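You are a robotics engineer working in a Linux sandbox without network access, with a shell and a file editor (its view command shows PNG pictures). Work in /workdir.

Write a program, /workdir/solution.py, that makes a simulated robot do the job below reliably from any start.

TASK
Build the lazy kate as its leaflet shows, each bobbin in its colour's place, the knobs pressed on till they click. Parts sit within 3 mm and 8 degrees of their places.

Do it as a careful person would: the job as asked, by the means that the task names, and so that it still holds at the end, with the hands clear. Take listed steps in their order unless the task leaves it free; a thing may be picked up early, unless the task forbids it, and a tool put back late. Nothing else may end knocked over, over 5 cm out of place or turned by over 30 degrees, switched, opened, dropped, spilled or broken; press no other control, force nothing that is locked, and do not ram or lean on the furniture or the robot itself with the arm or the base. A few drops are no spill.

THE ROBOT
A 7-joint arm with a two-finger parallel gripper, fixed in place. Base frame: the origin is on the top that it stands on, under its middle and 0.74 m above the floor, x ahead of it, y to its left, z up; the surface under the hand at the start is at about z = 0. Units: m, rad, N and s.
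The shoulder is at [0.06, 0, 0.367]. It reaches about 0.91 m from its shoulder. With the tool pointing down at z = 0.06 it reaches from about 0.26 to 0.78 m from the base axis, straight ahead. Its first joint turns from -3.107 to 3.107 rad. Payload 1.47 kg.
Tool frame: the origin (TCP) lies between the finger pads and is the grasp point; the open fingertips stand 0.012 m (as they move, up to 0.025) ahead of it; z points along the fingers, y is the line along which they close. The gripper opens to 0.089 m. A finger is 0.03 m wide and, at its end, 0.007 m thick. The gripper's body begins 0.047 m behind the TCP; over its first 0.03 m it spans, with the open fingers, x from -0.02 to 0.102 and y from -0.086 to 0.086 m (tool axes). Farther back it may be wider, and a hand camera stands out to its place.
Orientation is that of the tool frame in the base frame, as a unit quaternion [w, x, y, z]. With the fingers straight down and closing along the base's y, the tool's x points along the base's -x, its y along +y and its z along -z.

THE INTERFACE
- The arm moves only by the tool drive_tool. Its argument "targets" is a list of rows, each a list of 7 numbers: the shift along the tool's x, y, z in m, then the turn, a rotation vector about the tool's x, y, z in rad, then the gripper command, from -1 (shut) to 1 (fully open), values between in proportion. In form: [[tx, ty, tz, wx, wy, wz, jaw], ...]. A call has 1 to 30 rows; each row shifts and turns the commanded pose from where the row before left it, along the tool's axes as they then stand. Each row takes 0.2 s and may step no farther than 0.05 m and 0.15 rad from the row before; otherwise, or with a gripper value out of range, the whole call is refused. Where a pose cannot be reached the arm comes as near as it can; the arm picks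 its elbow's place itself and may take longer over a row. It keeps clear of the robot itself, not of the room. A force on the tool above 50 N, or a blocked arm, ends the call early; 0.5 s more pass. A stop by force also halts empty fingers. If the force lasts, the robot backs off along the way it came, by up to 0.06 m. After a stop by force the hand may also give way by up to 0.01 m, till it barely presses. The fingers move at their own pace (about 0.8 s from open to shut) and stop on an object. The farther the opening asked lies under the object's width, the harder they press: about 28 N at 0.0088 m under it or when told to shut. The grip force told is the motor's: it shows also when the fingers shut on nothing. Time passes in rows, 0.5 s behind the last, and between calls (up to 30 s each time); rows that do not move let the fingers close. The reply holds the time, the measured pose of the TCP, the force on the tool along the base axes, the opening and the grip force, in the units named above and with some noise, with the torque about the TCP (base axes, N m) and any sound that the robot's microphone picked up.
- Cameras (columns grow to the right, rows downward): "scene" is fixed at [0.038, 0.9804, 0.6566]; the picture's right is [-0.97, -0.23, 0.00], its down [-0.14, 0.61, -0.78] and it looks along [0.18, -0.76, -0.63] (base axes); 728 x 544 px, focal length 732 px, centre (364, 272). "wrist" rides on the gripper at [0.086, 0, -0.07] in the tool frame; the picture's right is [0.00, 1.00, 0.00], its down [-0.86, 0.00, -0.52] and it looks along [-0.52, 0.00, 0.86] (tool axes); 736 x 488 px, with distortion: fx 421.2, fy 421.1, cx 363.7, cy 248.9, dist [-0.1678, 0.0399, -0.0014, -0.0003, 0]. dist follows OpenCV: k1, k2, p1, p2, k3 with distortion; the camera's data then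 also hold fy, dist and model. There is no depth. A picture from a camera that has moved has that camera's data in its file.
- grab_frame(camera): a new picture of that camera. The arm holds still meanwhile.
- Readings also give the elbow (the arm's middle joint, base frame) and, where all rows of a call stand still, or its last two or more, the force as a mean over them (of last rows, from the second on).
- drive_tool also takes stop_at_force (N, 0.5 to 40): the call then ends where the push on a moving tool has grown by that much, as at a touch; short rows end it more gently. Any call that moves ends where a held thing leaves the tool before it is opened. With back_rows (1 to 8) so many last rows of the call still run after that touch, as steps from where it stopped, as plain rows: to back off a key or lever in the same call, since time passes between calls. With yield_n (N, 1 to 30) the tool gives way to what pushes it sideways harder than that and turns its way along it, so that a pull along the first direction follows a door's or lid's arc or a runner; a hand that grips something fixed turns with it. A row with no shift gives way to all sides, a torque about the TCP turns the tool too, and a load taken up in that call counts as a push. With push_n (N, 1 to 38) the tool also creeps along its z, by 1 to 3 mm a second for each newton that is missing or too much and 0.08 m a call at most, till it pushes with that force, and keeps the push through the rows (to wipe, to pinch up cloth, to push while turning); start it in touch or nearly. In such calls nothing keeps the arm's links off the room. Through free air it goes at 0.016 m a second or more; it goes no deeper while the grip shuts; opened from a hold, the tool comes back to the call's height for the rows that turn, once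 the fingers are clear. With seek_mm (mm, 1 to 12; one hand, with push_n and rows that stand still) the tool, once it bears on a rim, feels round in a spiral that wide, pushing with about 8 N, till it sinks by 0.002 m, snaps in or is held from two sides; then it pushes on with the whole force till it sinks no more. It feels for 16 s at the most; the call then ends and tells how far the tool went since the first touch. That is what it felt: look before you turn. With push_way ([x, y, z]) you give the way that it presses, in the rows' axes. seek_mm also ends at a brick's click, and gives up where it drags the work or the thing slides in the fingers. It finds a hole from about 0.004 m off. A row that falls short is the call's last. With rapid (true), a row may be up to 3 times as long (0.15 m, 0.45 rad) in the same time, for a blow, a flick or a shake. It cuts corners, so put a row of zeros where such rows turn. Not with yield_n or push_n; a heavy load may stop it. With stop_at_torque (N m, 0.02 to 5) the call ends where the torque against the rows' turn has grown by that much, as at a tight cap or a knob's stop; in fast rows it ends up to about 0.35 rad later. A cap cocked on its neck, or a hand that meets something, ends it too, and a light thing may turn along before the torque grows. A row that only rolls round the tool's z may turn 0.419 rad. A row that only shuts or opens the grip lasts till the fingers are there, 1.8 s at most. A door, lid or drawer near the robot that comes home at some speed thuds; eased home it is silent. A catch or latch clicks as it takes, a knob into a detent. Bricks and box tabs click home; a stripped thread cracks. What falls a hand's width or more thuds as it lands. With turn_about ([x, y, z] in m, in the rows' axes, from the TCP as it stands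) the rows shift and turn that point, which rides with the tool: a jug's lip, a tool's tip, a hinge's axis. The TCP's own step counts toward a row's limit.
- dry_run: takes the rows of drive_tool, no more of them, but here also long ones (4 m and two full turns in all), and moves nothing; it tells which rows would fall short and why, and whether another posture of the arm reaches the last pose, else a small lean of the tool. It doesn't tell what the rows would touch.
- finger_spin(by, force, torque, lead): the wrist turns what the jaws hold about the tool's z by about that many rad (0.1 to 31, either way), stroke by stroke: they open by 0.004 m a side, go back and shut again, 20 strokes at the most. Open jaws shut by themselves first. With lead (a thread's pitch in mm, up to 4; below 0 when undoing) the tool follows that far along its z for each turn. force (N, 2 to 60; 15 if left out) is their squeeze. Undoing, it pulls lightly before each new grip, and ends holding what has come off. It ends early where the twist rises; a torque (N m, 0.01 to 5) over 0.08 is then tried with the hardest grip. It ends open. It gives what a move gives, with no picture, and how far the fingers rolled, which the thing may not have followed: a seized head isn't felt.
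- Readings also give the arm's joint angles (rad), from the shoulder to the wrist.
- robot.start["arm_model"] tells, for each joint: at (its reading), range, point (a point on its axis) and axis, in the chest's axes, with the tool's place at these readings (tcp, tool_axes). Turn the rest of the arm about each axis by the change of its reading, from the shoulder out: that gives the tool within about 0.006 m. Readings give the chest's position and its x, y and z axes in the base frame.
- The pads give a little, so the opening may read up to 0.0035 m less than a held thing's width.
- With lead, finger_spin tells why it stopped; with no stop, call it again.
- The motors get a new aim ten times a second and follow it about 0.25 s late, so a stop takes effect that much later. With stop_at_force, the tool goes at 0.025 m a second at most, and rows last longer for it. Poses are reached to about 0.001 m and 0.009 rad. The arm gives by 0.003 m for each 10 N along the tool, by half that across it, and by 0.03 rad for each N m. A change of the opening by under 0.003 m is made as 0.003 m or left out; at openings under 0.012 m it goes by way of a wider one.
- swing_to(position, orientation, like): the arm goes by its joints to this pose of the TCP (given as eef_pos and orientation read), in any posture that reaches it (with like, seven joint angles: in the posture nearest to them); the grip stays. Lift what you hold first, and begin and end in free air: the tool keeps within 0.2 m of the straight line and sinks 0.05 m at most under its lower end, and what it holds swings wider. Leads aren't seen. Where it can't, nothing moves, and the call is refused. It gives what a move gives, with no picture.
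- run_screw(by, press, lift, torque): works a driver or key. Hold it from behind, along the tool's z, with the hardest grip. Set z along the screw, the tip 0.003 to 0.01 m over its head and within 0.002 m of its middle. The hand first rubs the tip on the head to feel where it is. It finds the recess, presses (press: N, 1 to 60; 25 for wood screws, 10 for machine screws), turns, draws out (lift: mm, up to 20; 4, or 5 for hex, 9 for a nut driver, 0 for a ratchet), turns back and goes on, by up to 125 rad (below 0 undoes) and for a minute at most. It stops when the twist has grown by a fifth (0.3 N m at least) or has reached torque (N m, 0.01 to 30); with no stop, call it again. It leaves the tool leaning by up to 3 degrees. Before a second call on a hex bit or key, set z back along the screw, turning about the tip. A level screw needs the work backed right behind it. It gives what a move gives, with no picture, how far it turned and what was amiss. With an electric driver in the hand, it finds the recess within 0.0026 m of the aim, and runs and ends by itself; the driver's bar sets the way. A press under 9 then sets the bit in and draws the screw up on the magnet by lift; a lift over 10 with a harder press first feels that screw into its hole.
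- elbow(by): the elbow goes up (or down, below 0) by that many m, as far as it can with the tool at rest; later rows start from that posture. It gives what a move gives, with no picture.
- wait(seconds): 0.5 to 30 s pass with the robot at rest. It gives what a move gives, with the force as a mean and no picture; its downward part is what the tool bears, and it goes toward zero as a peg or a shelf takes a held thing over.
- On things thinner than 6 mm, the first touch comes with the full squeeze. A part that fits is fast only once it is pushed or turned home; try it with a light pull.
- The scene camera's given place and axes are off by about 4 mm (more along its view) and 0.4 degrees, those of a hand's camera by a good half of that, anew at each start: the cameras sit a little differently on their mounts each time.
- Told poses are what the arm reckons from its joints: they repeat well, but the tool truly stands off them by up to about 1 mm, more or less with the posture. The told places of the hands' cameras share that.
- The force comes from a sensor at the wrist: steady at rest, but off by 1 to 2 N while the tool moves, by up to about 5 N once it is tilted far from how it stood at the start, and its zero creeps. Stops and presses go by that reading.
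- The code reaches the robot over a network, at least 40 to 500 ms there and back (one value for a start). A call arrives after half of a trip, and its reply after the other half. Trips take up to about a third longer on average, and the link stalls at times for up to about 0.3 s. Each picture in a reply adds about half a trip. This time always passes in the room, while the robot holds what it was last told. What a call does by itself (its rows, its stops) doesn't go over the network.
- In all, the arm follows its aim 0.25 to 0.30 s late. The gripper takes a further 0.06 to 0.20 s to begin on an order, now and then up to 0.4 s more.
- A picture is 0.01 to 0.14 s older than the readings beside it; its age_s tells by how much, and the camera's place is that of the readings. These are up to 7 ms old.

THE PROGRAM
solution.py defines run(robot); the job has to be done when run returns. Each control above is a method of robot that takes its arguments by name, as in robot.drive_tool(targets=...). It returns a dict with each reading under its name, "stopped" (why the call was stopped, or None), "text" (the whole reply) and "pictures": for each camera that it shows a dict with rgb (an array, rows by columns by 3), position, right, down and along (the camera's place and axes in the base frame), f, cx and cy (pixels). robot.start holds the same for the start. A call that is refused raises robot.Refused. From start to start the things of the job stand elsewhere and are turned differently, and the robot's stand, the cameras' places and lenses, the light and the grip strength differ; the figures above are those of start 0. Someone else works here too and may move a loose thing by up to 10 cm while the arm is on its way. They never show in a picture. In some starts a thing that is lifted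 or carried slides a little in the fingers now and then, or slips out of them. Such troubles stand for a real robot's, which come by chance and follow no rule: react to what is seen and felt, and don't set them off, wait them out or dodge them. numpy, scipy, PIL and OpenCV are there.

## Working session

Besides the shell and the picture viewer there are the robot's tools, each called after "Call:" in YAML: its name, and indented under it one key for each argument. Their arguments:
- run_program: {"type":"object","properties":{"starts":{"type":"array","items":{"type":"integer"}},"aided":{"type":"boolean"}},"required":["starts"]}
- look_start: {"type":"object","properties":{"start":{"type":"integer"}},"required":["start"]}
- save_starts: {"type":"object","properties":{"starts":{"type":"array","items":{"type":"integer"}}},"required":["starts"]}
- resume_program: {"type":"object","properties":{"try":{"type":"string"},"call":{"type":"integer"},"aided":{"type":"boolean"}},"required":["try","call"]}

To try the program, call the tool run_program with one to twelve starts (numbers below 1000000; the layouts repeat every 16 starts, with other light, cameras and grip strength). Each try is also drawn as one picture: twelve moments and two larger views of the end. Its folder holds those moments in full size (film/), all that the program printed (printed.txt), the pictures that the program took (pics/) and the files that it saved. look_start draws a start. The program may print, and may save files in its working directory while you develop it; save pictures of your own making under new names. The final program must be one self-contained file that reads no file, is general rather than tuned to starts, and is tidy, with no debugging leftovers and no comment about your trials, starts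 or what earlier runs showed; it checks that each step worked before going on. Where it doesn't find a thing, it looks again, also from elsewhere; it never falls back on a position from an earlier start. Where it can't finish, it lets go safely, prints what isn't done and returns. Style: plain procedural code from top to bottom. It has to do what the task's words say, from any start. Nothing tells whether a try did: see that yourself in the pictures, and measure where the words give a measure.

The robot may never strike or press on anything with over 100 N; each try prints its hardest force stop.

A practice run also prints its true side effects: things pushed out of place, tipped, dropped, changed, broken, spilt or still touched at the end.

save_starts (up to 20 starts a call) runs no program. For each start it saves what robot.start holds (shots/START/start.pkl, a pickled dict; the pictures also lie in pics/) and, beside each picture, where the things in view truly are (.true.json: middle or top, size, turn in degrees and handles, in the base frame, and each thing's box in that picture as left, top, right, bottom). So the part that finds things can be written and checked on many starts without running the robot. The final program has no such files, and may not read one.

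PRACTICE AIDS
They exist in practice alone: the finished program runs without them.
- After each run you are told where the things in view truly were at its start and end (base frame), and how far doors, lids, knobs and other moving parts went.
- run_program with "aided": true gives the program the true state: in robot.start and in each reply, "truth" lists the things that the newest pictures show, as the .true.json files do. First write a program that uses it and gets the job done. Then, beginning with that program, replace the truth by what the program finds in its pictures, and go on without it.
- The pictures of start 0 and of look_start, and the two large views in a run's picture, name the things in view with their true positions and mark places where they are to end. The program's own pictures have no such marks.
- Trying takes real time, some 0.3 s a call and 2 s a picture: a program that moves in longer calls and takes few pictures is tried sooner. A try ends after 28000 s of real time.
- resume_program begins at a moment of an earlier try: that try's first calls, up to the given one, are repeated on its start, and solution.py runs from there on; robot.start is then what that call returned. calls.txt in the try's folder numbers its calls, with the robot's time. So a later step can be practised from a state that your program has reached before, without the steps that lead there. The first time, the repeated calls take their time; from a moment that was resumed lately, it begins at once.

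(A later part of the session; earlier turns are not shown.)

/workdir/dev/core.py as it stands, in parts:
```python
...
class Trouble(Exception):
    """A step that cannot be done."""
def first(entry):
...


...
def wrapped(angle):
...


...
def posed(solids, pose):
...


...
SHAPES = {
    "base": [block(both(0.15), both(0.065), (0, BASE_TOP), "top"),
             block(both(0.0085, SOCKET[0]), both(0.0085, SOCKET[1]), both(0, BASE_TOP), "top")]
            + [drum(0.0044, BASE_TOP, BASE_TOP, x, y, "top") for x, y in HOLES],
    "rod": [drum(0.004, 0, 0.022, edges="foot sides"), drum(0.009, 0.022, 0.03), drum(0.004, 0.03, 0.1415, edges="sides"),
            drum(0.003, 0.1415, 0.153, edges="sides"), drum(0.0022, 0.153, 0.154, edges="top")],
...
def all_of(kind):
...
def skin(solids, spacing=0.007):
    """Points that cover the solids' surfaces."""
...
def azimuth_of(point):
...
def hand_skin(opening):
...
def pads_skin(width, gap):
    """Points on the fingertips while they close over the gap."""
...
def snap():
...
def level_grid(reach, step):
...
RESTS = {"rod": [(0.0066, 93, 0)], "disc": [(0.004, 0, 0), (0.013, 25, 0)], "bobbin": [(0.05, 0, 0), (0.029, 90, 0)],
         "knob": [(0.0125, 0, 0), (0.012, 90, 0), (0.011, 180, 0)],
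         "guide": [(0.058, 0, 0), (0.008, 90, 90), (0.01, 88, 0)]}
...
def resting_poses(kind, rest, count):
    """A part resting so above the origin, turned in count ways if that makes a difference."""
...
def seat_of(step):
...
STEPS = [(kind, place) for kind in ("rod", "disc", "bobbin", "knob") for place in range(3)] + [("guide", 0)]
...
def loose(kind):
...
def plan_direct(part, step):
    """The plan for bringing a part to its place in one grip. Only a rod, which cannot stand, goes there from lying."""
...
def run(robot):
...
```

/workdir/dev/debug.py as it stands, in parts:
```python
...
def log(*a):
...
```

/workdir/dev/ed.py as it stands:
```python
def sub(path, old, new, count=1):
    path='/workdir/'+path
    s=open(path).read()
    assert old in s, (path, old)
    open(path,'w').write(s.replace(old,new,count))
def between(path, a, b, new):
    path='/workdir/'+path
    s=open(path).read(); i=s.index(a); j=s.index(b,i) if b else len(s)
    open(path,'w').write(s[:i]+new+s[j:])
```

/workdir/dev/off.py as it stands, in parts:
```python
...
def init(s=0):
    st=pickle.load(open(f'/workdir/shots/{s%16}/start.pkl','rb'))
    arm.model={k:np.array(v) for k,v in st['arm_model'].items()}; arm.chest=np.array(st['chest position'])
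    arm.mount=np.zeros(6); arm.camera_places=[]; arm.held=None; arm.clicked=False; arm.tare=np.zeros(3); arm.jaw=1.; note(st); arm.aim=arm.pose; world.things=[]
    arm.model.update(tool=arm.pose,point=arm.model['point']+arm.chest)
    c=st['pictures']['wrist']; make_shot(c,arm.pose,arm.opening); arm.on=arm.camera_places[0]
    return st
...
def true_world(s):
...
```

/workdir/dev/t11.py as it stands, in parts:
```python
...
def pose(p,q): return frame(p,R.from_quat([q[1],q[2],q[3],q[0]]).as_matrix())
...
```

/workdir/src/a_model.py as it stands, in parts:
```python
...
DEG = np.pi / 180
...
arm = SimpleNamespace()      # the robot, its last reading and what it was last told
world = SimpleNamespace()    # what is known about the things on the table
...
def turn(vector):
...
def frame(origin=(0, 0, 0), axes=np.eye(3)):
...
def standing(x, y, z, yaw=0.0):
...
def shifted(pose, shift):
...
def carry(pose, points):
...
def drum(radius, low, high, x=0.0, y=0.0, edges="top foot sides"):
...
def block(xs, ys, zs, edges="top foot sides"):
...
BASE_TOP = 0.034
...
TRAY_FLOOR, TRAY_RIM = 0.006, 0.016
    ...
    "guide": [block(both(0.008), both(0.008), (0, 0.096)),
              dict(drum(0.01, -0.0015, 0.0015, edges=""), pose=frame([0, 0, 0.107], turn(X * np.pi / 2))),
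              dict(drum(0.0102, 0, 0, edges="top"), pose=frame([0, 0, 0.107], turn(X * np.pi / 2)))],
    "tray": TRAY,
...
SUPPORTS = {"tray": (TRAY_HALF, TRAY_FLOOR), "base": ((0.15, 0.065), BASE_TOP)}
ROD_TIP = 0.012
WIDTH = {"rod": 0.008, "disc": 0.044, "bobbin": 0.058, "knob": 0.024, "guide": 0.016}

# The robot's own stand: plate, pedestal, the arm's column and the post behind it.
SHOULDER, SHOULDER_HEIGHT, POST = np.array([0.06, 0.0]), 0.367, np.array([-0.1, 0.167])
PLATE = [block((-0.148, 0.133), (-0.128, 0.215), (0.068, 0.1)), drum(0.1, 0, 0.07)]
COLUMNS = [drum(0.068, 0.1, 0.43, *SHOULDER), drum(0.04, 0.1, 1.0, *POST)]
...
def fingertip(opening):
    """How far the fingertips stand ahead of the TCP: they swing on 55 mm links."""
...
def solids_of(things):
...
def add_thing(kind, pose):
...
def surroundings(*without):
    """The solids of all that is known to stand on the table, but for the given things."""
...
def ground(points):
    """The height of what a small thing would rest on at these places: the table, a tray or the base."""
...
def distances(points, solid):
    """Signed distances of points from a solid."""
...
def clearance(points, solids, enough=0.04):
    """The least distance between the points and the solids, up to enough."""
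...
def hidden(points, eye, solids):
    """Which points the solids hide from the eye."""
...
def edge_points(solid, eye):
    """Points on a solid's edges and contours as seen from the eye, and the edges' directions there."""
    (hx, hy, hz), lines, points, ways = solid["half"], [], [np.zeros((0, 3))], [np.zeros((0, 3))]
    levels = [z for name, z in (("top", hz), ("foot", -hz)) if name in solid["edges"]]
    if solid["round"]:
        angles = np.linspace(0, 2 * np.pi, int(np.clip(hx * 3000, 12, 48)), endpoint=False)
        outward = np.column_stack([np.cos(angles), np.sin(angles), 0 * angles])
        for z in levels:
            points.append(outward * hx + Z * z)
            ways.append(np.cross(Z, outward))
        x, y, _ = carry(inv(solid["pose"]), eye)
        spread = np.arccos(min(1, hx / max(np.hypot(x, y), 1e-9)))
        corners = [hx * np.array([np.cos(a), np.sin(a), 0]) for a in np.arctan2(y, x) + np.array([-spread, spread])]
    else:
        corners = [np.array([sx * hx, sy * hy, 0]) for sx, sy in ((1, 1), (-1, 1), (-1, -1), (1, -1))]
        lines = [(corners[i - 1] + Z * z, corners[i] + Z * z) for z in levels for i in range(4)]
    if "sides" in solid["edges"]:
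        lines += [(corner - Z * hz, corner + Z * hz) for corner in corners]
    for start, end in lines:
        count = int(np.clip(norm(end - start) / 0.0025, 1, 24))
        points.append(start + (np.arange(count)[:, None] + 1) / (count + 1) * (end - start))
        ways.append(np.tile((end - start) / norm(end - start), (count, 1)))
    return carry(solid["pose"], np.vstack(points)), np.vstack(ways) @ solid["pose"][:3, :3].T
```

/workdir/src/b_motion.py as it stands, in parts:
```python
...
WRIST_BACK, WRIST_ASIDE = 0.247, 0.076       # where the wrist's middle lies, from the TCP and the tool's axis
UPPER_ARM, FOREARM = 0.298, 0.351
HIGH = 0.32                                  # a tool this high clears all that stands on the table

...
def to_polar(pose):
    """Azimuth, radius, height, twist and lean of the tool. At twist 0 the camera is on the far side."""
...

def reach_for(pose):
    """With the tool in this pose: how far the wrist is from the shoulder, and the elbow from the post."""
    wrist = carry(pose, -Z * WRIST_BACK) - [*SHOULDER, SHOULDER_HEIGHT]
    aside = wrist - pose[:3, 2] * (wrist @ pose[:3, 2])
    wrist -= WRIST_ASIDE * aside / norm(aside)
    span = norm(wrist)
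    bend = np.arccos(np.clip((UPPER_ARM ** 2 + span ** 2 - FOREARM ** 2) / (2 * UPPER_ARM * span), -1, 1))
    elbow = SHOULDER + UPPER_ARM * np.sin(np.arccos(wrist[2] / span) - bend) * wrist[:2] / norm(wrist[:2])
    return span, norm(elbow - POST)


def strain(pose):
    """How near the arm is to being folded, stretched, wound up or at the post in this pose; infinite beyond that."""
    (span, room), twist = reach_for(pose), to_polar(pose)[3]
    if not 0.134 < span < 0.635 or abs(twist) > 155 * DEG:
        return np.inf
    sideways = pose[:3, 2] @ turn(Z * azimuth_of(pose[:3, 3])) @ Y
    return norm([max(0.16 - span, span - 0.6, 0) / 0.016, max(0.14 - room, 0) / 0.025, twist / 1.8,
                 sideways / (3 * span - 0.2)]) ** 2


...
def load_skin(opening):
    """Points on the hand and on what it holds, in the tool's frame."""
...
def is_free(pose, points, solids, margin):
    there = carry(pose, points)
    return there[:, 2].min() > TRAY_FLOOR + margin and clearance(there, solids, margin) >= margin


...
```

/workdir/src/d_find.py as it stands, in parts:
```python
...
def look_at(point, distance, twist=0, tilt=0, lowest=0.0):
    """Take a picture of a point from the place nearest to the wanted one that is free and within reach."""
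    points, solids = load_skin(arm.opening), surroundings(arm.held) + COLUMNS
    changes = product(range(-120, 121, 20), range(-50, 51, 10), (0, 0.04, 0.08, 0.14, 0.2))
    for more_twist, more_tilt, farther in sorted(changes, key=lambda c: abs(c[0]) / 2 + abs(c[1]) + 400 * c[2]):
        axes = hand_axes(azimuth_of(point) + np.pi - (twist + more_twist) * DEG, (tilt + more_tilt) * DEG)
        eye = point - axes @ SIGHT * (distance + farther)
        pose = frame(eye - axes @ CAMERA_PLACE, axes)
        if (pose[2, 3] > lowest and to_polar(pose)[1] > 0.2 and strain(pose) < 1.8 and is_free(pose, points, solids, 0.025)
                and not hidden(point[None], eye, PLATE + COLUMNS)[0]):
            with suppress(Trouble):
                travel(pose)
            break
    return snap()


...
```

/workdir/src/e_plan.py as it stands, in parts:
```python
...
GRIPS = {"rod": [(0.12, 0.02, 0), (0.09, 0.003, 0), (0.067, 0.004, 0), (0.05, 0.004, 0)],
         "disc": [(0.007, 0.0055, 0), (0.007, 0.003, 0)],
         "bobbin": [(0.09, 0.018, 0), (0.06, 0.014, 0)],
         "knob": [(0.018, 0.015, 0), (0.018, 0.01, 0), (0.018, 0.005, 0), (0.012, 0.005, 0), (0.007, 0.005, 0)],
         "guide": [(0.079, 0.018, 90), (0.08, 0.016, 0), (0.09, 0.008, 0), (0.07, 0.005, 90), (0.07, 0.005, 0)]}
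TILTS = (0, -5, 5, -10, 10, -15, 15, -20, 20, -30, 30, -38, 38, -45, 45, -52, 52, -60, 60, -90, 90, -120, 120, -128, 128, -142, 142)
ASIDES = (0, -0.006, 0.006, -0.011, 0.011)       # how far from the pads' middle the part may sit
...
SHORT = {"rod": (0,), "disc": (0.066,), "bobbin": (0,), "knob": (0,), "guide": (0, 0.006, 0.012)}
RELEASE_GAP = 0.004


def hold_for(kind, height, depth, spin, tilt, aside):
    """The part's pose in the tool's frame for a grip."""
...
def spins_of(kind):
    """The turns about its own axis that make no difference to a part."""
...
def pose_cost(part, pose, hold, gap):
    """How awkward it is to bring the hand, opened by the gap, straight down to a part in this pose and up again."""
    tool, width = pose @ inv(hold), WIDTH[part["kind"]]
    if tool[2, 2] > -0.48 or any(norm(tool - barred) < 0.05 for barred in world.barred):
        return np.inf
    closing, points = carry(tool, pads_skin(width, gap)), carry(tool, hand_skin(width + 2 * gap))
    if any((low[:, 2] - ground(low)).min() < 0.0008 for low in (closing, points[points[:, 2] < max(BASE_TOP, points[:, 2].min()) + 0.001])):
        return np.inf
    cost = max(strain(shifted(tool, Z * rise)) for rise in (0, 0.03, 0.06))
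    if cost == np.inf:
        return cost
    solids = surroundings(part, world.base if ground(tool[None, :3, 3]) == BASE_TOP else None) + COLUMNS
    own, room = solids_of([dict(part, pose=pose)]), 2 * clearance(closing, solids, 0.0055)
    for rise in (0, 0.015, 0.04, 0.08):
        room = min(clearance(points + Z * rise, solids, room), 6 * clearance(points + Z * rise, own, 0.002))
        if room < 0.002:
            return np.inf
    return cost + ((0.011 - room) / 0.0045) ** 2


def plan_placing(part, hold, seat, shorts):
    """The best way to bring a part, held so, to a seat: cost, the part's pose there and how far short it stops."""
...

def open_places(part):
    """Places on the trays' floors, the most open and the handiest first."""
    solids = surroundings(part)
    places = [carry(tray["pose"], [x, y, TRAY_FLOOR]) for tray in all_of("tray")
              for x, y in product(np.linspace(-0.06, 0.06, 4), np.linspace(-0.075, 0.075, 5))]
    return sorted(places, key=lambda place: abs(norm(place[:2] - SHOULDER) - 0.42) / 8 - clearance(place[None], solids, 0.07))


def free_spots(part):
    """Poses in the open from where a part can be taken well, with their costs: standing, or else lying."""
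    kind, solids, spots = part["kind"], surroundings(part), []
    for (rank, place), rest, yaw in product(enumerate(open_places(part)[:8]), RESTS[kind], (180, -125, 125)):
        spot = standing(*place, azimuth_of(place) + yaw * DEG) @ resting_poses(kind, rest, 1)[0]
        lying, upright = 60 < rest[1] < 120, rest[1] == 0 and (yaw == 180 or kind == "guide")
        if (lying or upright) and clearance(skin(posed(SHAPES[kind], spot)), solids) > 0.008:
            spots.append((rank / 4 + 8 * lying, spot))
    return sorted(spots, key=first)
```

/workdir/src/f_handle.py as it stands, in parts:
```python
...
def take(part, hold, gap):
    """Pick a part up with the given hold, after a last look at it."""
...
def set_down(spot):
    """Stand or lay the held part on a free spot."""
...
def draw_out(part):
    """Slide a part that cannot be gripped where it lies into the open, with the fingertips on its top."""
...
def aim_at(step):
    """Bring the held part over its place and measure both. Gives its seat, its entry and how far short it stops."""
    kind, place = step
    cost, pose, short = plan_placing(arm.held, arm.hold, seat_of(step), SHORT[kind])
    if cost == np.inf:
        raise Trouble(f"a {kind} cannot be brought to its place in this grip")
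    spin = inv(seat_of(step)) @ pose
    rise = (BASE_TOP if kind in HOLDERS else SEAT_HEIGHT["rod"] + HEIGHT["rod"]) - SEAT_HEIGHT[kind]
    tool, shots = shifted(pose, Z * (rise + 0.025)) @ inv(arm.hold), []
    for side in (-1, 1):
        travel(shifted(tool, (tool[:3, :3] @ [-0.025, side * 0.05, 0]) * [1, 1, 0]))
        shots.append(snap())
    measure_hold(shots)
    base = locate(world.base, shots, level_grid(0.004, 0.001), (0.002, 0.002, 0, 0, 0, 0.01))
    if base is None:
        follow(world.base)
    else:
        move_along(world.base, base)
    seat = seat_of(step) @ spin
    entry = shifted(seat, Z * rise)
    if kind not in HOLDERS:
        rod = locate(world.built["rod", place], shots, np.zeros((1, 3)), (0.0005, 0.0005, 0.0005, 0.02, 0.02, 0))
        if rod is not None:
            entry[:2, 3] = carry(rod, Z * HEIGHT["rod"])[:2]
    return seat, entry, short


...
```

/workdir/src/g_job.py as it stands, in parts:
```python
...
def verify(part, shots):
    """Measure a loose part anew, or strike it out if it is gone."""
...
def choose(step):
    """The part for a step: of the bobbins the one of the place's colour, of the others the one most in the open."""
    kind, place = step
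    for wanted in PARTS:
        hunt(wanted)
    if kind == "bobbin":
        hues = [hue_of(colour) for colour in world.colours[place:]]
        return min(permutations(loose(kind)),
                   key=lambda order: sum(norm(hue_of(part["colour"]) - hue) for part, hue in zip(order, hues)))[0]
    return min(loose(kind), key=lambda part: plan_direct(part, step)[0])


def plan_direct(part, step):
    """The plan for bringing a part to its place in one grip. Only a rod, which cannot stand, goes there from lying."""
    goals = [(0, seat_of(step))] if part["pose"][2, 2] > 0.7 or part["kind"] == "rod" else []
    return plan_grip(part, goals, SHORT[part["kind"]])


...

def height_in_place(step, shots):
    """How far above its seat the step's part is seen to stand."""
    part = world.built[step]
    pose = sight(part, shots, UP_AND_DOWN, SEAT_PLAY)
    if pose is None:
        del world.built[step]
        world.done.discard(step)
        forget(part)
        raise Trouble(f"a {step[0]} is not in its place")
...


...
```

```bash
cd /workdir && grep -v '  !' runs/020_start0/log.txt | grep -v refused | grep "robot's" | awk '{for(i=1;i<=NF;i++) if($i=="plate") p=$(i+1); for(i=1;i<=NF;i++) if($i=="span") s=$(i+1); if (s>0.14) print}' | cut -d' ' -f3-18 | sort -k14 -n | awk 'NR%2==0' | head -70; grep -c "ok to" runs/020_start0/log.txt; grep "ok to" runs/020_start0/log.txt | head -5
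```

```text
-75 0.06 tw 109 tilt 25 z 43 row 20 clear -6.1 plate -6.1 span 0.218
-75 0.02 tw 100 tilt 29 z 23 row 19 clear -5.5 plate -5.5 span 0.240
-20 0.06 tw -119 tilt 35 z 27 row 19 clear -5.1 plate -5.1 span 0.216
40 0.02 tw -102 tilt 29 z 51 row 19 clear -4.3 plate -4.3 span 0.183
40 0.06 tw 137 tilt 33 z 46 row 19 clear -4.1 plate -4.1 span 0.235
-20 0.02 tw 7 tilt 39 z 29 row 18 clear -3.7 plate -3.7 span 0.207
-75 0.02 tw -91 tilt 22 z 106 row 18 clear -3.4 plate -3.4 span 0.181
-50 0.02 tw 17 tilt 10 z 46 row 19 clear -2.8 plate -2.8 span 0.146
65 0.02 tw -7 tilt 6 z 46 row 18 clear -2.8 plate -2.8 span 0.203
-75 0.06 tw 83 tilt 2 z 43 row 18 clear -2.6 plate -2.6 span 0.156
65 0.06 tw 16 tilt 25 z 59 row 18 clear -2.1 plate -2.1 span 0.261
-75 0.06 tw 126 tilt 30 z 66 row 18 clear -2.0 plate -2.0 span 0.240
65 0.06 tw -121 tilt 33 z 97 row 19 clear -2.0 plate -2.0 span 0.287
-75 0.02 tw -135 tilt 37 z 101 row 18 clear -1.8 plate -1.8 span 0.251
-20 0.02 tw 22 tilt 21 z 39 row 18 clear -1.6 plate -1.6 span 0.147
-20 0.06 tw 63 tilt 16 z 29 row 18 clear -1.5 plate -1.5 span 0.160
10 0.02 tw 56 tilt 31 z 49 row 18 clear -1.3 plate -1.3 span 0.170
-75 0.02 tw -4 tilt 37 z 109 row 18 clear -1.1 plate -1.1 span 0.254
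10 0.02 tw 57 tilt 39 z 102 row 18 clear -1.0 plate -1.0 span 0.207
10 0.02 tw 133 tilt 30 z 70 row 18 clear -0.9 plate -0.9 span 0.168
-75 0.02 tw 32 tilt 40 z 58 row 18 clear -0.8 plate -0.8 span 0.258
65 0.06 tw -28 tilt 11 z 49 row 18 clear -0.8 plate -0.8 span 0.233
-75 0.06 tw -1 tilt 31 z 73 row 18 clear -0.7 plate -0.7 span 0.228
40 0.06 tw -113 tilt 13 z 20 row 18 clear -0.5 plate -0.5 span 0.205
10 0.02 tw 58 tilt 32 z 99 row 18 clear -0.3 plate -0.3 span 0.175
65 0.06 tw -33 tilt 39 z 77 row 18 clear -0.2 plate -0.2 span 0.362
40 0.06 tw -9 tilt 27 z 102 row 17 clear 0.0 plate 0.0 span 0.198
65 0.06 tw -41 tilt 27 z 84 row 17 clear 0.1 plate 0.1 span 0.306
65 0.06 tw 30 tilt 5 z 39 row 17 clear 0.2 plate 0.2 span 0.192
40 0.06 tw 94 tilt 28 z 96 row 17 clear 0.3 plate 0.3 span 0.200
40 0.02 tw 90 tilt 19 z 78 row 17 clear 0.4 plate 0.4 span 0.144
-50 0.02 tw 72 tilt 37 z 71 row 17 clear 0.7 plate 0.7 span 0.254
40 0.06 tw 99 tilt 16 z 102 row 17 clear 0.7 plate 0.7 span 0.146
-50 0.02 tw -24 tilt 28 z 93 row 17 clear 0.8 plate 0.8 span 0.212
40 0.02 tw 61 tilt 24 z 85 row 17 clear 1.1 plate 1.1 span 0.167
-20 0.06 tw -5 tilt 24 z 101 row 17 clear 1.2 plate 1.2 span 0.144
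40 0.06 tw 135 tilt 31 z 104 row 17 clear 1.2 plate 1.2 span 0.215
-20 0.02 tw -120 tilt 30 z 70 row 17 clear 1.5 plate 1.5 span 0.175
-75 0.06 tw -116 tilt 31 z 103 row 16 clear 1.5 plate 1.5 span 0.233
65 0.06 tw 26 tilt 12 z 54 row 16 clear 1.6 plate 1.6 span 0.209
-20 0.02 tw 22 tilt 38 z 80 row 17 clear 1.8 plate 1.8 span 0.215
-50 0.02 tw 11 tilt 37 z 64 row 17 clear 1.9 plate 1.9 span 0.252
65 0.02 tw 54 tilt 29 z 79 row 16 clear 2.0 plate 2.0 span 0.281
65 0.02 tw 6 tilt 11 z 66 row 17 clear 2.1 plate 2.1 span 0.215
-75 0.06 tw -84 tilt 15 z 114 row 7 clear 2.2 plate 2.2 span 0.161
-50 0.02 tw 121 tilt 29 z 31 row 17 clear 2.3 plate 2.3 span 0.211
65 0.02 tw -76 tilt 28 z 90 row 16 clear 2.3 plate 2.3 span 0.293
10 0.02 tw 116 tilt 35 z 68 row 17 clear 2.4 plate 2.4 span 0.193
-50 0.06 tw 87 tilt 12 z 76 row 17 clear 2.5 plate 2.5 span 0.155
10 0.06 tw 9 tilt 40 z 101 row 17 clear 2.6 plate 2.6 span 0.206
-75 0.06 tw -17 tilt 20 z 115 row 15 clear 2.7 plate 2.7 span 0.181
-20 0.02 tw 128 tilt 30 z 113 row 15 clear 3.1 plate 3.1 span 0.169
65 0.02 tw -92 tilt 21 z 78 row 15 clear 3.3 plate 3.3 span 0.257
-50 0.02 tw 102 tilt 38 z 118 row 16 clear 3.4 plate 3.4 span 0.242
65 0.02 tw -85 tilt 27 z 117 row 14 clear 3.5 plate 3.5 span 0.284
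65 0.02 tw 106 tilt 2 z 109 row 15 clear 4.3 plate 4.3 span 0.173
65 0.02 tw 48 tilt 4 z 96 row 16 clear 4.6 plate 4.6 span 0.172
-50 0.06 tw 124 tilt 35 z 33 row 15 clear 5.8 plate 5.8 span 0.231
-20 0.06 tw -89 tilt 32 z 116 row 14 clear 12.3 plate 15.2 span 0.191
0
```

```bash
cd /workdir && cp -r src /tmp/src_v3 && python3 - <<'EOF'
import sys; sys.path.insert(0,'dev')
from ed import *
sub('src/a_model.py','''              dict(drum(0.01, -0.0015, 0.0015, edges=""), pose=frame([0, 0, 0.107], turn(X * np.pi / 2))),
              dict(drum(0.0102, 0, 0, edges="top"), pose=frame([0, 0, 0.107], turn(X * np.pi / 2)))],''',
'''              dict(drum(0.0105, -0.0001, 0.0001, edges="wire"), pose=frame([0, 0, 0.107], turn(X * np.pi / 2)))],''')
sub('src/a_model.py','''ROD_TIP = 0.012
''','''WIRE = 0.0015         # the radius of the wire that the guide's ring is bent from
''')
sub('src/a_model.py','''        x, y, _ = carry(inv(solid["pose"]), eye)
''','''        x, y, _ = viewpoint = carry(inv(solid["pose"]), eye)
        for side in (-1, 1) if solid["edges"] == "wire" else ():
            across = np.cross(np.cross(Z, outward), viewpoint)
            points.append(outward * (hx - WIRE) + side * WIRE * across / norm(across, axis=1)[:, None])
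            ways.append(np.cross(Z, outward))
''')
sub('src/a_model.py','''# The robot's own stand: plate, pedestal, the arm's column and the post behind it.''','''# The robot's own stand, with the margin that it keeps from it: plate, pedestal, the arm's column and the post behind it.''')
sub('src/a_model.py','''PLATE = [block((-0.148, 0.133), (-0.128, 0.215), (0.068, 0.1)), drum(0.1, 0, 0.07)]''','''PLATE = [block((-0.153, 0.138), (-0.133, 0.22), (0.063, 0.105)), drum(0.105, 0, 0.07)]''')
between('src/b_motion.py','def reach_for(pose):','def strain(pose):','''def arm_line(pose):
    """Where the wrist's middle and the elbow are with the tool in this pose and the elbow up."""
    shoulder = np.r_[SHOULDER, SHOULDER_HEIGHT]
    wrist = carry(pose, -Z * WRIST_BACK) - shoulder
    aside = wrist - pose[:3, 2] * (wrist @ pose[:3, 2])
    wrist -= WRIST_ASIDE * aside / norm(aside)
    span, outward = norm(wrist), wrist * [1, 1, 0] / norm(wrist[:2])
    bend = np.arccos(np.clip((UPPER_ARM ** 2 + span ** 2 - FOREARM ** 2) / (2 * UPPER_ARM * span), -1, 1))
    slope = np.arccos(wrist[2] / span) - bend
    return shoulder + wrist, shoulder + UPPER_ARM * (outward * np.sin(slope) + Z * np.cos(slope))


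def reach_for(pose):
    """With the tool in this pose: how far the wrist is from the shoulder, and the elbow from the post."""
    wrist, elbow = arm_line(pose)
    return norm(wrist - [*SHOULDER, SHOULDER_HEIGHT]), norm(elbow[:2] - POST)


def is_forearm_free(pose, solids):
    return clearance(np.linspace(*arm_line(pose), 12), solids, FOREARM_RADIUS) >= FOREARM_RADIUS


''')
sub('src/b_motion.py','''UPPER_ARM, FOREARM = 0.298, 0.351
''','''UPPER_ARM, FOREARM, FOREARM_RADIUS = 0.298, 0.351, 0.085
''')
sub('src/b_motion.py','''    return there[:, 2].min() > TRAY_FLOOR + margin and clearance(there, solids, margin) >= margin''',
'''    return there[:, 2].min() > TRAY_FLOOR + margin and clearance(there, solids, margin) >= margin and is_forearm_free(pose, solids)''')
sub('src/d_find.py','''    points, solids = load_skin(arm.opening), surroundings(arm.held) + COLUMNS
''','''    points, solids = load_skin(arm.opening), surroundings(arm.held)
''')
sub('src/d_find.py','''                and not hidden(point[None], eye, PLATE + COLUMNS)[0]):''','''                and clearance(carry(pose, points), COLUMNS) > 0.025 and not hidden(point[None], eye, PLATE + COLUMNS)[0]):''')
sub('src/e_plan.py','''    if cost == np.inf:
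        return cost
    solids = surroundings(part, world.base if ground(tool[None, :3, 3]) == BASE_TOP else None) + COLUMNS
''','''    solids = surroundings(part, world.base if ground(tool[None, :3, 3]) == BASE_TOP else None)
    if cost == np.inf or not is_forearm_free(tool, solids):
        return np.inf
    solids += COLUMNS
''')
EOF
grep -n ROD_TIP src/*.py; cat > dev/t10.py <<'EOF'
from off import *
core.log=lambda *a:None
for s in map(int,sys.argv[1:]):
    true_world(s); world.built={}; out=[]; t=time.process_time()
    for step in STEPS:
        kind=step[0]; c=loose(kind)
        if not c: out.append(kind+':absent'); continue
        part=min(c,key=lambda p:plan_direct(p,step)[0]); cost,hold,gap,goal=plan_direct(part,step)
        if hold is None: out.append(f'{kind}:NONE')
        elif cost>2.8 or kind=='guide':
            tool=part['pose']@inv(hold); c2,g2,short=plan_placing(part,hold,goal,SHORT[kind]); t2=g2@inv(hold)
            out.append(f"{kind[0]}:{cost:.1f}(t{np.degrees(np.arctan2(-hold[0,2],-hold[2,2])):.0f},tip{(carry(inv(hold),[0,0,fingertip(WIDTH[kind])]))[2]*1000:.0f},tw{to_polar(tool)[3]/DEG:.0f},{to_polar(t2)[3]/DEG:.0f},g{gap*1000:.0f}"+(f",ring{abs(hold[1,0]):.0f},s{short*1000:.0f})" if kind=='guide' else ')'))
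        part['pose']=seat_of(step); world.built[step]=part
    print(s,f'{time.process_time()-t:.0f}s',' '.join(out),flush=True)
EOF
python3 dev/build.py debug; sed -i 's/arm.held=None; arm.clicked=False/arm.held=None; world.last_seen={}; arm.clicked=False/' dev/off.py; cd dev; (python3 t10.py 0 1 2 3 4 5 6 7 > /tmp/a.txt 2>&1 & python3 t10.py 8 9 10 11 12 13 14 15 > /tmp/b.txt 2>&1; wait); cat /tmp/a.txt /tmp/b.txt
```

```text
Still running in the background as job /tmp/bash_jobs.1000/a0d4c72f96c2 (pid 5221).
```

```bash
cat /tmp/a.txt /tmp/b.txt; ps aux --sort=-%cpu | head -5 | cut -c1-150; nproc
```

```text
0 38s g:1.7(t-0,tip61,tw54,61,g9,ring1,s12)
1 44s g:4.2(t5,tip61,tw63,28,g9,ring1,s12)
2 84s g:3.9(t5,tip61,tw55,28,g9,ring1,s12)
3 78s k:3.0(t-0,tip8,tw48,-4,g9) k:3.6(t20,tip13,tw-15,-5,g9) g:1.6(t-0,tip61,tw61,50,g9,ring1,s12)
4 100s k:4.2(t-0,tip8,tw-15,-10,g4) g:1.5(t-0,tip61,tw62,30,g9,ring1,s12)
5 83s k:3.0(t-0,tip8,tw19,27,g9) g:5.2(t10,tip65,tw49,2,g9,ring1,s12)
6 69s disc:NONE knob:absent g:5.5(t10,tip65,tw54,-9,g9,ring1,s12)
8 39s knob:absent g:3.6(t5,tip61,tw59,30,g9,ring1,s12)
9 52s k:2.9(t15,tip8,tw-3,6,g9) knob:absent g:3.2(t-15,tip62,tw65,59,g9,ring1,s0)
10 105s k:3.9(t-0,tip13,tw-68,-0,g9) g:5.7(t10,tip65,tw53,9,g9,ring1,s12)
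11 35s g:2.6(t-0,tip61,tw55,25,g9,ring1,s12)
12 72s k:3.0(t10,tip7,tw-38,3,g9) k:3.1(t15,tip8,tw-14,2,g9) g:8.0(t-30,tip63,tw66,65,g9,ring1,s0)
13 167s d:5.0(t-0,tip1,tw-29,3,g4) k:7.3(t15,tip16,tw-14,3,g9) guide:NONE
14 56s k:3.1(t5,tip9,tw-59,-10,g9) g:1.4(t-0,tip61,tw57,29,g9,ring1,s12)
USER       PID %CPU %MEM    VSZ   RSS TTY      STAT START   TIME COMMAND
root         1  0.4  0.3  66004 13812 ?        S<Ll 04:59   1:35 /process_api --firecracker-init --addr 0.0.0.0:2024 --max-ws-buffer-size 32768 --bloc
root      1580  0.4  0.0      0     0 ?        I    05:33   1:17 [kdamond.0]
2
```

```bash
sleep 45; tail -1 /tmp/a.txt /tmp/b.txt 2>/dev/null || (tail -n1 /tmp/a.txt; tail -n1 /tmp/b.txt); cd /workdir/dev && cat > t28.py <<'EOF'
from off import *
import cProfile,pstats
true_world(10); world.built={}
def f():
    for p in all_of('knob'): print(plan_direct(p,('knob',0))[0])
cProfile.run('f()','/tmp/p'); pstats.Stats('/tmp/p').sort_stats('cumtime').print_stats(16)
EOF
python3 t28.py | cut -c1-140 | grep -v "^$"
```

```text
7 117s g:9.9(t15,tip67,tw61,48,g9,ring1,s12)
15 71s g:7.6(t15,tip67,tw50,4,g9,ring1,s12)
0.003408753309880858
1.495162463050559
2.938415696052926
Tue Dec 29 10:42:41 2026    /tmp/p
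         11442362 function calls (11411074 primitive calls) in 19.238 seconds
   Ordered by: cumulative time
   List reduced from 159 to 16 due to restriction <16>
   ncalls  tottime  percall  cumtime  percall filename:lineno(function)
        1    0.000    0.000   19.268   19.268 {built-in method builtins.exec}
        1    0.000    0.000   19.268   19.268 <string>:1(<module>)
        1    0.000    0.000   19.268   19.268 /workdir/dev/t28.py:4(f)
        3    0.000    0.000   19.268    6.423 /workdir/dev/core.py:1451(plan_direct)
        3    0.003    0.001   19.268    6.423 /workdir/dev/core.py:1124(plan_grip)
     4272    0.376    0.000   19.135    0.004 /workdir/dev/core.py:1096(pose_cost)
14336/648    0.012    0.000   18.550    0.029 {built-in method builtins.min}
     4263    0.079    0.000   18.541    0.004 /workdir/dev/core.py:1135(<genexpr>)
    15844    4.755    0.000   11.288    0.001 /workdir/dev/core.py:230(clearance)
  1472116    5.078    0.000    5.078    0.000 {method 'reduce' of 'numpy.ufunc' objects}
680232/662640    0.124    0.000    4.138    0.000 {built-in method builtins.max}
    14064    0.028    0.000    4.020    0.000 /workdir/dev/core.py:1104(<genexpr>)
    10548    0.104    0.000    3.895    0.000 /workdir/dev/core.py:344(strain)
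    10548    0.528    0.000    2.694    0.000 /workdir/dev/core.py:307(to_polar)
```

```bash
cd /workdir && python3 - <<'EOF'
import sys; sys.path.insert(0,'dev')
from ed import *
between('src/a_model.py','def clearance(points, solids, enough=0.04):','def hidden(','''def clearance(points, solids, enough=0.04):
    """The least distance between the points and the solids, up to enough."""
    poses = np.array([solid["pose"] for solid in solids])
    middles = poses[:, :3, 3]
    extents = np.einsum("nij,nj->ni", np.abs(poses[:, :3, :3]), [solid["half"] for solid in solids]) + max(enough, 0)
    least = enough
    for i in np.flatnonzero(np.all((middles + extents > points.min(0)) & (middles - extents < points.max(0)), axis=1)):
        near = points[np.all(np.abs(points - middles[i]) < extents[i], axis=1)]
        least = distances(near, solids[i]).min(initial=least)
    return least


''')
between('src/e_plan.py','def pose_cost(','def open_places','''def reach_cost(tool):
    """How awkward it is for the arm to bring the tool straight down to this pose and up again."""
    if tool[2, 2] > -0.48 or any(norm(tool - barred) < 0.05 for barred in world.barred):
        return np.inf
    return max(strain(tool), strain(shifted(tool, Z * 0.06)))


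def crowding(part, pose, hold, gap, solids):
    """How tight it is for the hand, opened by the gap, to come straight down to a part in this pose."""
    tool, width = pose @ inv(hold), WIDTH[part["kind"]]
    closing, points = carry(tool, pads_skin(width, gap)), carry(tool, hand_skin(width + 2 * gap))
    low = np.vstack([closing, points[points[:, 2] < max(BASE_TOP, points[:, 2].min()) + 0.001]])
    if (low[:, 2] - ground(low)).min() < 0.0008 or not is_forearm_free(tool, solids):
        return np.inf
    own, room = solids_of([dict(part, pose=pose)]), 2 * clearance(closing, solids, 0.0055)
    for rise in (0, 0.015, 0.04, 0.08):
        room = min(clearance(points + Z * rise, solids + COLUMNS, room), 6 * clearance(points + Z * rise, own, 0.002))
        if room < 0.002:
            return np.inf
    return ((0.011 - room) / 0.0045) ** 2


def cheapest(part, options, limit=np.inf):
    """Of options (extra cost, the part's pose, hold, gap) the best under the limit, with its whole cost in front."""
    best, around = (np.inf, None, None, None), (surroundings(part), surroundings(part, world.base))
    ranked = [(extra + reach_cost(pose @ inv(hold)), pose, hold, gap) for extra, pose, hold, gap in options]
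    for cost, pose, hold, gap in sorted(ranked, key=first):
        if cost < min(best[0], limit):
            over_base = ground((pose @ inv(hold))[None, :3, 3])[0] == BASE_TOP
            best = min(best, (cost + crowding(part, pose, hold, gap, around[int(over_base)]), pose, hold, gap), key=first)
    return best


def plan_placing(part, hold, seat, shorts=(0,), limit=np.inf):
    """The best way to bring a part, held so, to a seat: the cost, and the part's pose where it is let go."""
    return cheapest(part, [(rank / 2, shifted(seat @ spin, Z * short), hold, RELEASE_GAP)
                           for spin, (rank, short) in product(spins_of(part["kind"]), enumerate(shorts))], limit)[:2]


def plan_grip(part, start, goals, shorts=(0,)):
    """The best way to take a part from the start pose to one of the goals, each given with a cost of its own.

    Gives the whole cost, the hold, the fingers' gap and the goal.
    """
    kind, best = part["kind"], (np.inf, None, None, None)
    options = [(rank / 2 + abs(tilt) / 8 + abs(aside) * 120, (*grip, tilt, aside))
               for (rank, grip), tilt, aside in product(enumerate(GRIPS[kind]), TILTS, ASIDES)]
    for cost, grip in sorted(options):
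        if goals and cost + goals[0][0] + 0.3 < best[0]:
            hold = hold_for(kind, *grip)
            taking, _, taken, gap = cheapest(part, [(cost + extra, start, hold @ spin, gap) for spin in spins_of(kind)
                                                    for gap, extra in ((0.009, 0), (0.004, 0.6))], best[0] - goals[0][0])
            for extra, goal in goals:
                if taking + extra < best[0]:
                    placing = plan_placing(part, hold, goal, shorts, best[0] - taking - extra)[0]
                    best = min(best, (taking + extra + placing, taken, gap, goal), key=first)
    return best


''')
EOF
python3 dev/build.py debug; cd dev; cat > t29.py <<'EOF'
from off import *
import collections
true_world(0); world.built={}; world.things=[t for t in world.things if t['kind'] in('base',)]
kind='knob'; part=add_thing(kind,np.eye(4)); so=surroundings(part)
P={n:standing(.4,-.25,0,0)@resting_poses(kind,r,1)[0] for n,r in zip('ULI',RESTS[kind])}
def ok(pose,hold):
    return any(crowding(part,pose,hold@sp,.004,so)<np.inf and (pose@inv(hold@sp))[2,2]<-.48 for sp in spins_of(kind)[::6])
for tilt in (-38,38,-45,45,-52,52,-60,60,-120,120,-128,128,-135,135,-142,142,-150,150):
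    out=[]
    for h,d,a in product((.018,.012,.007),(.0,.005,.01),(-.011,-.006,0,.006,.011)):
        hold=hold_for(kind,h,d,0,tilt,a); r=''.join(n for n in P if ok(P[n],hold))
        if len(r)>1: out.append(f'{h*1e3:.0f}/{d*1e3:.0f}/{a*1e3:.0f}{r}')
    print(tilt,' '.join(out))
EOF
python3 t29.py
```

```text
-38 
38 18/0/-11UL 18/0/-6UL 18/5/-6UL
-45 18/0/0UL 18/0/6UL 12/0/0UL
45 18/0/-6UL 18/0/0UL 12/0/0UL
-52 18/0/0UL 18/0/6UL
52 
-60 18/0/-6UL 18/0/0UL 12/0/-6UL
60 
-120 
120 12/0/-6LI 7/0/-6LI 7/0/0LI
-128 
128 7/0/0LI
-135 12/0/0LI 7/0/-6LI 7/0/0LI
135 12/0/0LI 7/0/0LI 7/0/6LI
-142 7/0/-6LI
142 
-150 12/0/-6LI 7/0/-11LI 7/0/-6LI 7/5/-6LI
150 
```

```bash
cd /workdir && python3 - <<'EOF'
import sys; sys.path.insert(0,'dev')
from ed import *
sub('src/e_plan.py','''(0.018, 0.005, 0), (0.012, 0.005, 0), (0.007, 0.005, 0)],''','''(0.018, 0.005, 0), (0.012, 0.001, 0), (0.007, 0.001, 0)],''')
between('src/e_plan.py','TILTS = (0','ASIDES','''TILTS = [0] + [side * tilt for tilt in (5, 10, 15, 20, 30, 38, 45, 52, 60, 90, 120, 128, 135, 142, 150) for side in (-1, 1)]
''')
between('src/e_plan.py','def open_places',None,'''def open_places(part):
    """Level places amid the known things, the most open and the handiest first."""
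    solids = surroundings(part)
    amid = cv2.convexHull(skin(solids, 0.1)[:, :2].astype(np.float32))
    places = [place + Z * ground(place[None])[0] for place in level_grid(0.7, 0.025)
              if 0.25 < norm(place[:2] - SHOULDER) < 0.6 and cv2.pointPolygonTest(amid, tuple(place[:2]), True) > 0.03]
    solids = [solid for solid in solids if solid["half"].max() < 0.14 or solid["pose"][2, 3] > 0.02]
    scores = [min(clearance(place[None] + Z * 0.004, solids, 0.08), 0.08) + clearance(place[None] + Z * 0.1, solids, 0.15) / 3
              - abs(norm(place[:2] - SHOULDER) - 0.42) / 8 for place in places]
    kept = []
    for i in np.argsort(scores)[::-1]:
        if all(norm(places[i] - other) > 0.06 for other in kept):
            kept.append(places[i])
    return kept


def free_spots(part, pitches):
    """Poses, with their costs, in which a part can rest in the open with its axis at one of these angles from upright."""
    kind, solids, spots = part["kind"], surroundings(part), []
    for (rank, place), rest, yaw in product(enumerate(open_places(part)[:8]), RESTS[kind], (180, -125, 125, 0)):
        spot = standing(*place, azimuth_of(place) + yaw * DEG) @ resting_poses(kind, rest, 1)[0]
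        points = skin(posed(SHAPES[kind], spot))
        if round(rest[1], -1) in pitches and (rest[1] or yaw == 180 or kind == "guide"):
            if np.ptp(ground(points)) == 0 and clearance(points + Z * 0.008, solids) > 0.007:
                spots.append((rank / 4, spot))
    return spots
''')
EOF
grep -n "plan_grip\|plan_placing\|free_spots\|pose_cost" src/*.py
```

```text
src/e_plan.py:63:def plan_placing(part, hold, seat, shorts=(0,), limit=np.inf):
src/e_plan.py:69:def plan_grip(part, start, goals, shorts=(0,)):
src/e_plan.py:84:                    placing = plan_placing(part, hold, goal, shorts, best[0] - taking - extra)[0]
src/e_plan.py:105:def free_spots(part, pitches):
src/f_handle.py:71:    _, pose, _ = plan_placing(arm.held, arm.hold, spot, (0,))
src/f_handle.py:170:    cost, pose, short = plan_placing(arm.held, arm.hold, seat_of(step), SHORT[kind])
src/g_job.py:81:    return plan_grip(part, goals, SHORT[part["kind"]])
src/g_job.py:92:        cost, hold, gap, spot = plan_grip(part, free_spots(part))
```

```bash
cd /workdir && python3 - <<'EOF'
import sys; sys.path.insert(0,'dev')
from ed import *
between('src/e_plan.py','def open_places','def free_spots','''def open_places(part):
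    """Places on the trays and on the table between the known things, the most open and the handiest first."""
    solids, grid = surroundings(part), level_grid(0.7, 0.025)
    amid = np.vstack([skin(solids_of(all_of("tray") + all_of("leaflet")), 0.3)[:, :2], SHOULDER])
    amid = cv2.convexHull(amid.astype(np.float32))
    places = [place for place in grid + np.outer(ground(grid), Z) if place[2] < BASE_TOP
              and 0.25 < norm(place[:2] - SHOULDER) < 0.6 and cv2.pointPolygonTest(amid, tuple(place[:2]), True) > 0.03]
    places.sort(key=lambda place: abs(norm(place[:2] - SHOULDER) - 0.42) / 25 - clearance(place[None] + Z * 0.1, solids, 0.1))
    kept = []
    for place in places:
        if len(kept) < 10 and all(norm(place - other) > 0.06 for other in kept):
            kept.append(place)
    return kept


''')
sub('src/e_plan.py','enumerate(open_places(part)[:8])','enumerate(open_places(part))')
sub('src/f_handle.py','''    _, pose, _ = plan_placing(arm.held, arm.hold, spot, (0,))
''','''    _, pose = plan_placing(arm.held, arm.hold, spot)
    if pose is None:
        raise Trouble(f"a {arm.held['kind']} cannot be set down in this grip")
''')
between('src/g_job.py','def plan_direct','def height_in_place','''def plan_direct(part, start, step):
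    """The plan for bringing a part to its place in one grip. Only a rod, which cannot stand, goes there from lying."""
    goals = [(0, seat_of(step))] if start[2, 2] > 0.7 or part["kind"] == "rod" else []
    return plan_grip(part, start, goals, SHORT[part["kind"]])


def plan_staging(part, step):
    """The plan for bringing a part to a free spot from where it can go on: standing if may be, or else lying."""
    upright = free_spots(part, 0)
    plan, lying = plan_grip(part, part["pose"], upright), free_spots(part, 90)
    while plan[1] is None and lying:
        plan = plan_grip(part, part["pose"], lying)
        spot = plan[3]
        if spot is None:
            break
        if plan_direct(part, spot, step)[1] is None and plan_grip(part, spot, upright)[1] is None:
            plan, lying = NO_PLAN, [entry for entry in lying if entry[1] is not spot]
    return plan


def fetch(step):
    """Take the part for a step. One that lies badly for it is first stood up, laid anew or drawn into the open."""
    for _ in range(8):
        part = choose(step)
        cost, hold, gap, _ = plan_direct(part, part["pose"], step)
        log("plan", cost)
        if hold is not None:
            return take(part, hold, gap)
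        cost, hold, gap, spot = plan_staging(part, step)
        log("stage", cost)
        if hold is None:
            draw_out(part)
        else:
            take(part, hold, gap)
            set_down(spot)
        verify(part, [snap()])
    raise Trouble(f"no grip on a {step[0]} was found")


''')
sub('src/g_job.py','key=lambda part: plan_direct(part, step)[0])','key=lambda part: plan_direct(part, part["pose"], step)[0])')
sub('src/e_plan.py','''def free_spots(part, pitches):
    """Poses, with their costs, in which a part can rest in the open with its axis at one of these angles from upright."""''','''def free_spots(part, pitch):
    """Poses, with their costs, in which a part can rest in the open with its axis so many degrees from upright."""''')
sub('src/e_plan.py','''        if round(rest[1], -1) in pitches and (rest[1] or yaw == 180 or kind == "guide"):
            if np.ptp(ground(points)) == 0 and clearance(points + Z * 0.008, solids) > 0.007:
                spots.append((rank / 4, spot))''','''        wanted = abs(rest[1] - pitch) < 5 and (pitch or yaw == 180 or kind == "guide")
        if wanted and np.ptp(ground(points)) == 0 and clearance(points + Z * 0.008, solids) > 0.007:
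            spots.append((rank / 4, spot))''')
sub('src/e_plan.py','''    kind, best = part["kind"], (np.inf, None, None, None)
''','''    kind, best = part["kind"], NO_PLAN
''')
sub('src/e_plan.py','''    best, around = (np.inf, None, None, None), (surroundings''','''    best, around = NO_PLAN, (surroundings''')
sub('src/e_plan.py','''RELEASE_GAP = 0.004
''','''RELEASE_GAP = 0.004
NO_PLAN = (np.inf, None, None, None)
''')
sub('src/f_handle.py','''    cost, pose, short = plan_placing(arm.held, arm.hold, seat_of(step), SHORT[kind])
    if cost == np.inf:
        raise Trouble(f"a {kind} cannot be brought to its place in this grip")
    spin = inv(seat_of(step)) @ pose
''','''    _, pose = plan_placing(arm.held, arm.hold, seat_of(step), SHORT[kind])
    if pose is None:
        raise Trouble(f"a {kind} cannot be brought to its place in this grip")
    spin = inv(seat_of(step)) @ pose
    short, spin = round(spin[2, 3], 4), frame(axes=spin[:3, :3])
''')
sub('src/f_handle.py','''shifted(pose, Z * (rise + 0.025)) @ inv(arm.hold), []''','''shifted(pose, Z * (rise - short + 0.025)) @ inv(arm.hold), []''')
EOF
python3 dev/build.py debug; cd dev; cat > t25.py <<'EOF'
from off import *
core.log=lambda *a:None
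kind=sys.argv[1]; rng=np.random.default_rng(int(sys.argv[2]))
def desc(part,hold,goal,shorts):
    tool=part['pose']@inv(hold); c2,g2=plan_placing(part,hold,goal,shorts); t2=g2@inv(hold)
    ang=lambda t:np.degrees(np.arccos(min(1,-t[2,2])))*(1 if t[2,0]<0 else -1)
    return f"h{(inv(hold)@[0,0,fingertip(WIDTH[kind]),1])[2]*1000:.0f} pick{ang(tool):.0f} put{ang(t2):.0f}"
for n in range(int(sys.argv[3])):
    s=int(rng.integers(16)); true_world(s); world.built={}; part=all_of(kind)[0]; step=(kind,0 if kind=='guide' else int(rng.integers(3)))
    for k in ('rod','disc','bobbin','knob'):
        for i,p in enumerate(all_of(k)):
            if STEPS.index((k,i))<STEPS.index(step) and p is not part: p['pose']=seat_of((k,i))
    home=part['pose'][:3,3]*[1,1,0]
    while True:
        u=rng.random(); place=home*u+(1-u)*seat_of(step)[:3,3]*[1,1,0]+rng.normal(size=3)*[.08,.08,0]; place[2]=ground(place[None])[0]
        rests=[r for r in RESTS[kind] if r[1]>60] or RESTS[kind][:1]; rest=rests[rng.integers(len(rests))]
        pose=standing(*place,rng.random()*6.28)@resting_poses(kind,rest,1)[0]
        if clearance(skin(posed(SHAPES[kind],pose))+Z*.001,surroundings(part))>0.0005 and np.ptp(ground(skin(posed(SHAPES[kind],pose))))==0 and clearance(skin(posed(SHAPES[kind],pose)),PLATE+COLUMNS)>.01: break
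    if len(sys.argv)>4 and str(n) not in sys.argv[4:]: continue
    part['pose']=pose; t=time.process_time(); out=[]
    for _ in range(6):
        cost,hold,gap,goal=plan_direct(part,part['pose'],step)
        if hold is not None: out.append(f'direct {cost:.1f} '+desc(part,hold,goal,SHORT[kind])); break
        cost,hold,gap,spot=plan_staging(part,step); L=hold is not None and spot[2,2]<.5
        if hold is None:
            c,tool,way=plan_drag(part)
            if tool is None: out.append('STUCK'); break
            out.append(f'DRAG{c:.0f}'); part['pose']=shifted(part['pose'],way)
        else:
            out.append(f"{'lay' if L else 'stand'} {cost:.1f} "+desc(part,hold,spot,(0,))); part['pose']=spot
    print(n,kind,s,rest[1],f'r{norm(place[:2]-SHOULDER):.2f} z{place[2]:.3f} yaw{wrapped(np.arctan2(pose[1,2],pose[0,2])-azimuth_of(place))/DEG:.0f}',' > '.join(out),f'{time.process_time()-t:.0f}s',flush=True)
EOF
```

```text
(no output)
```

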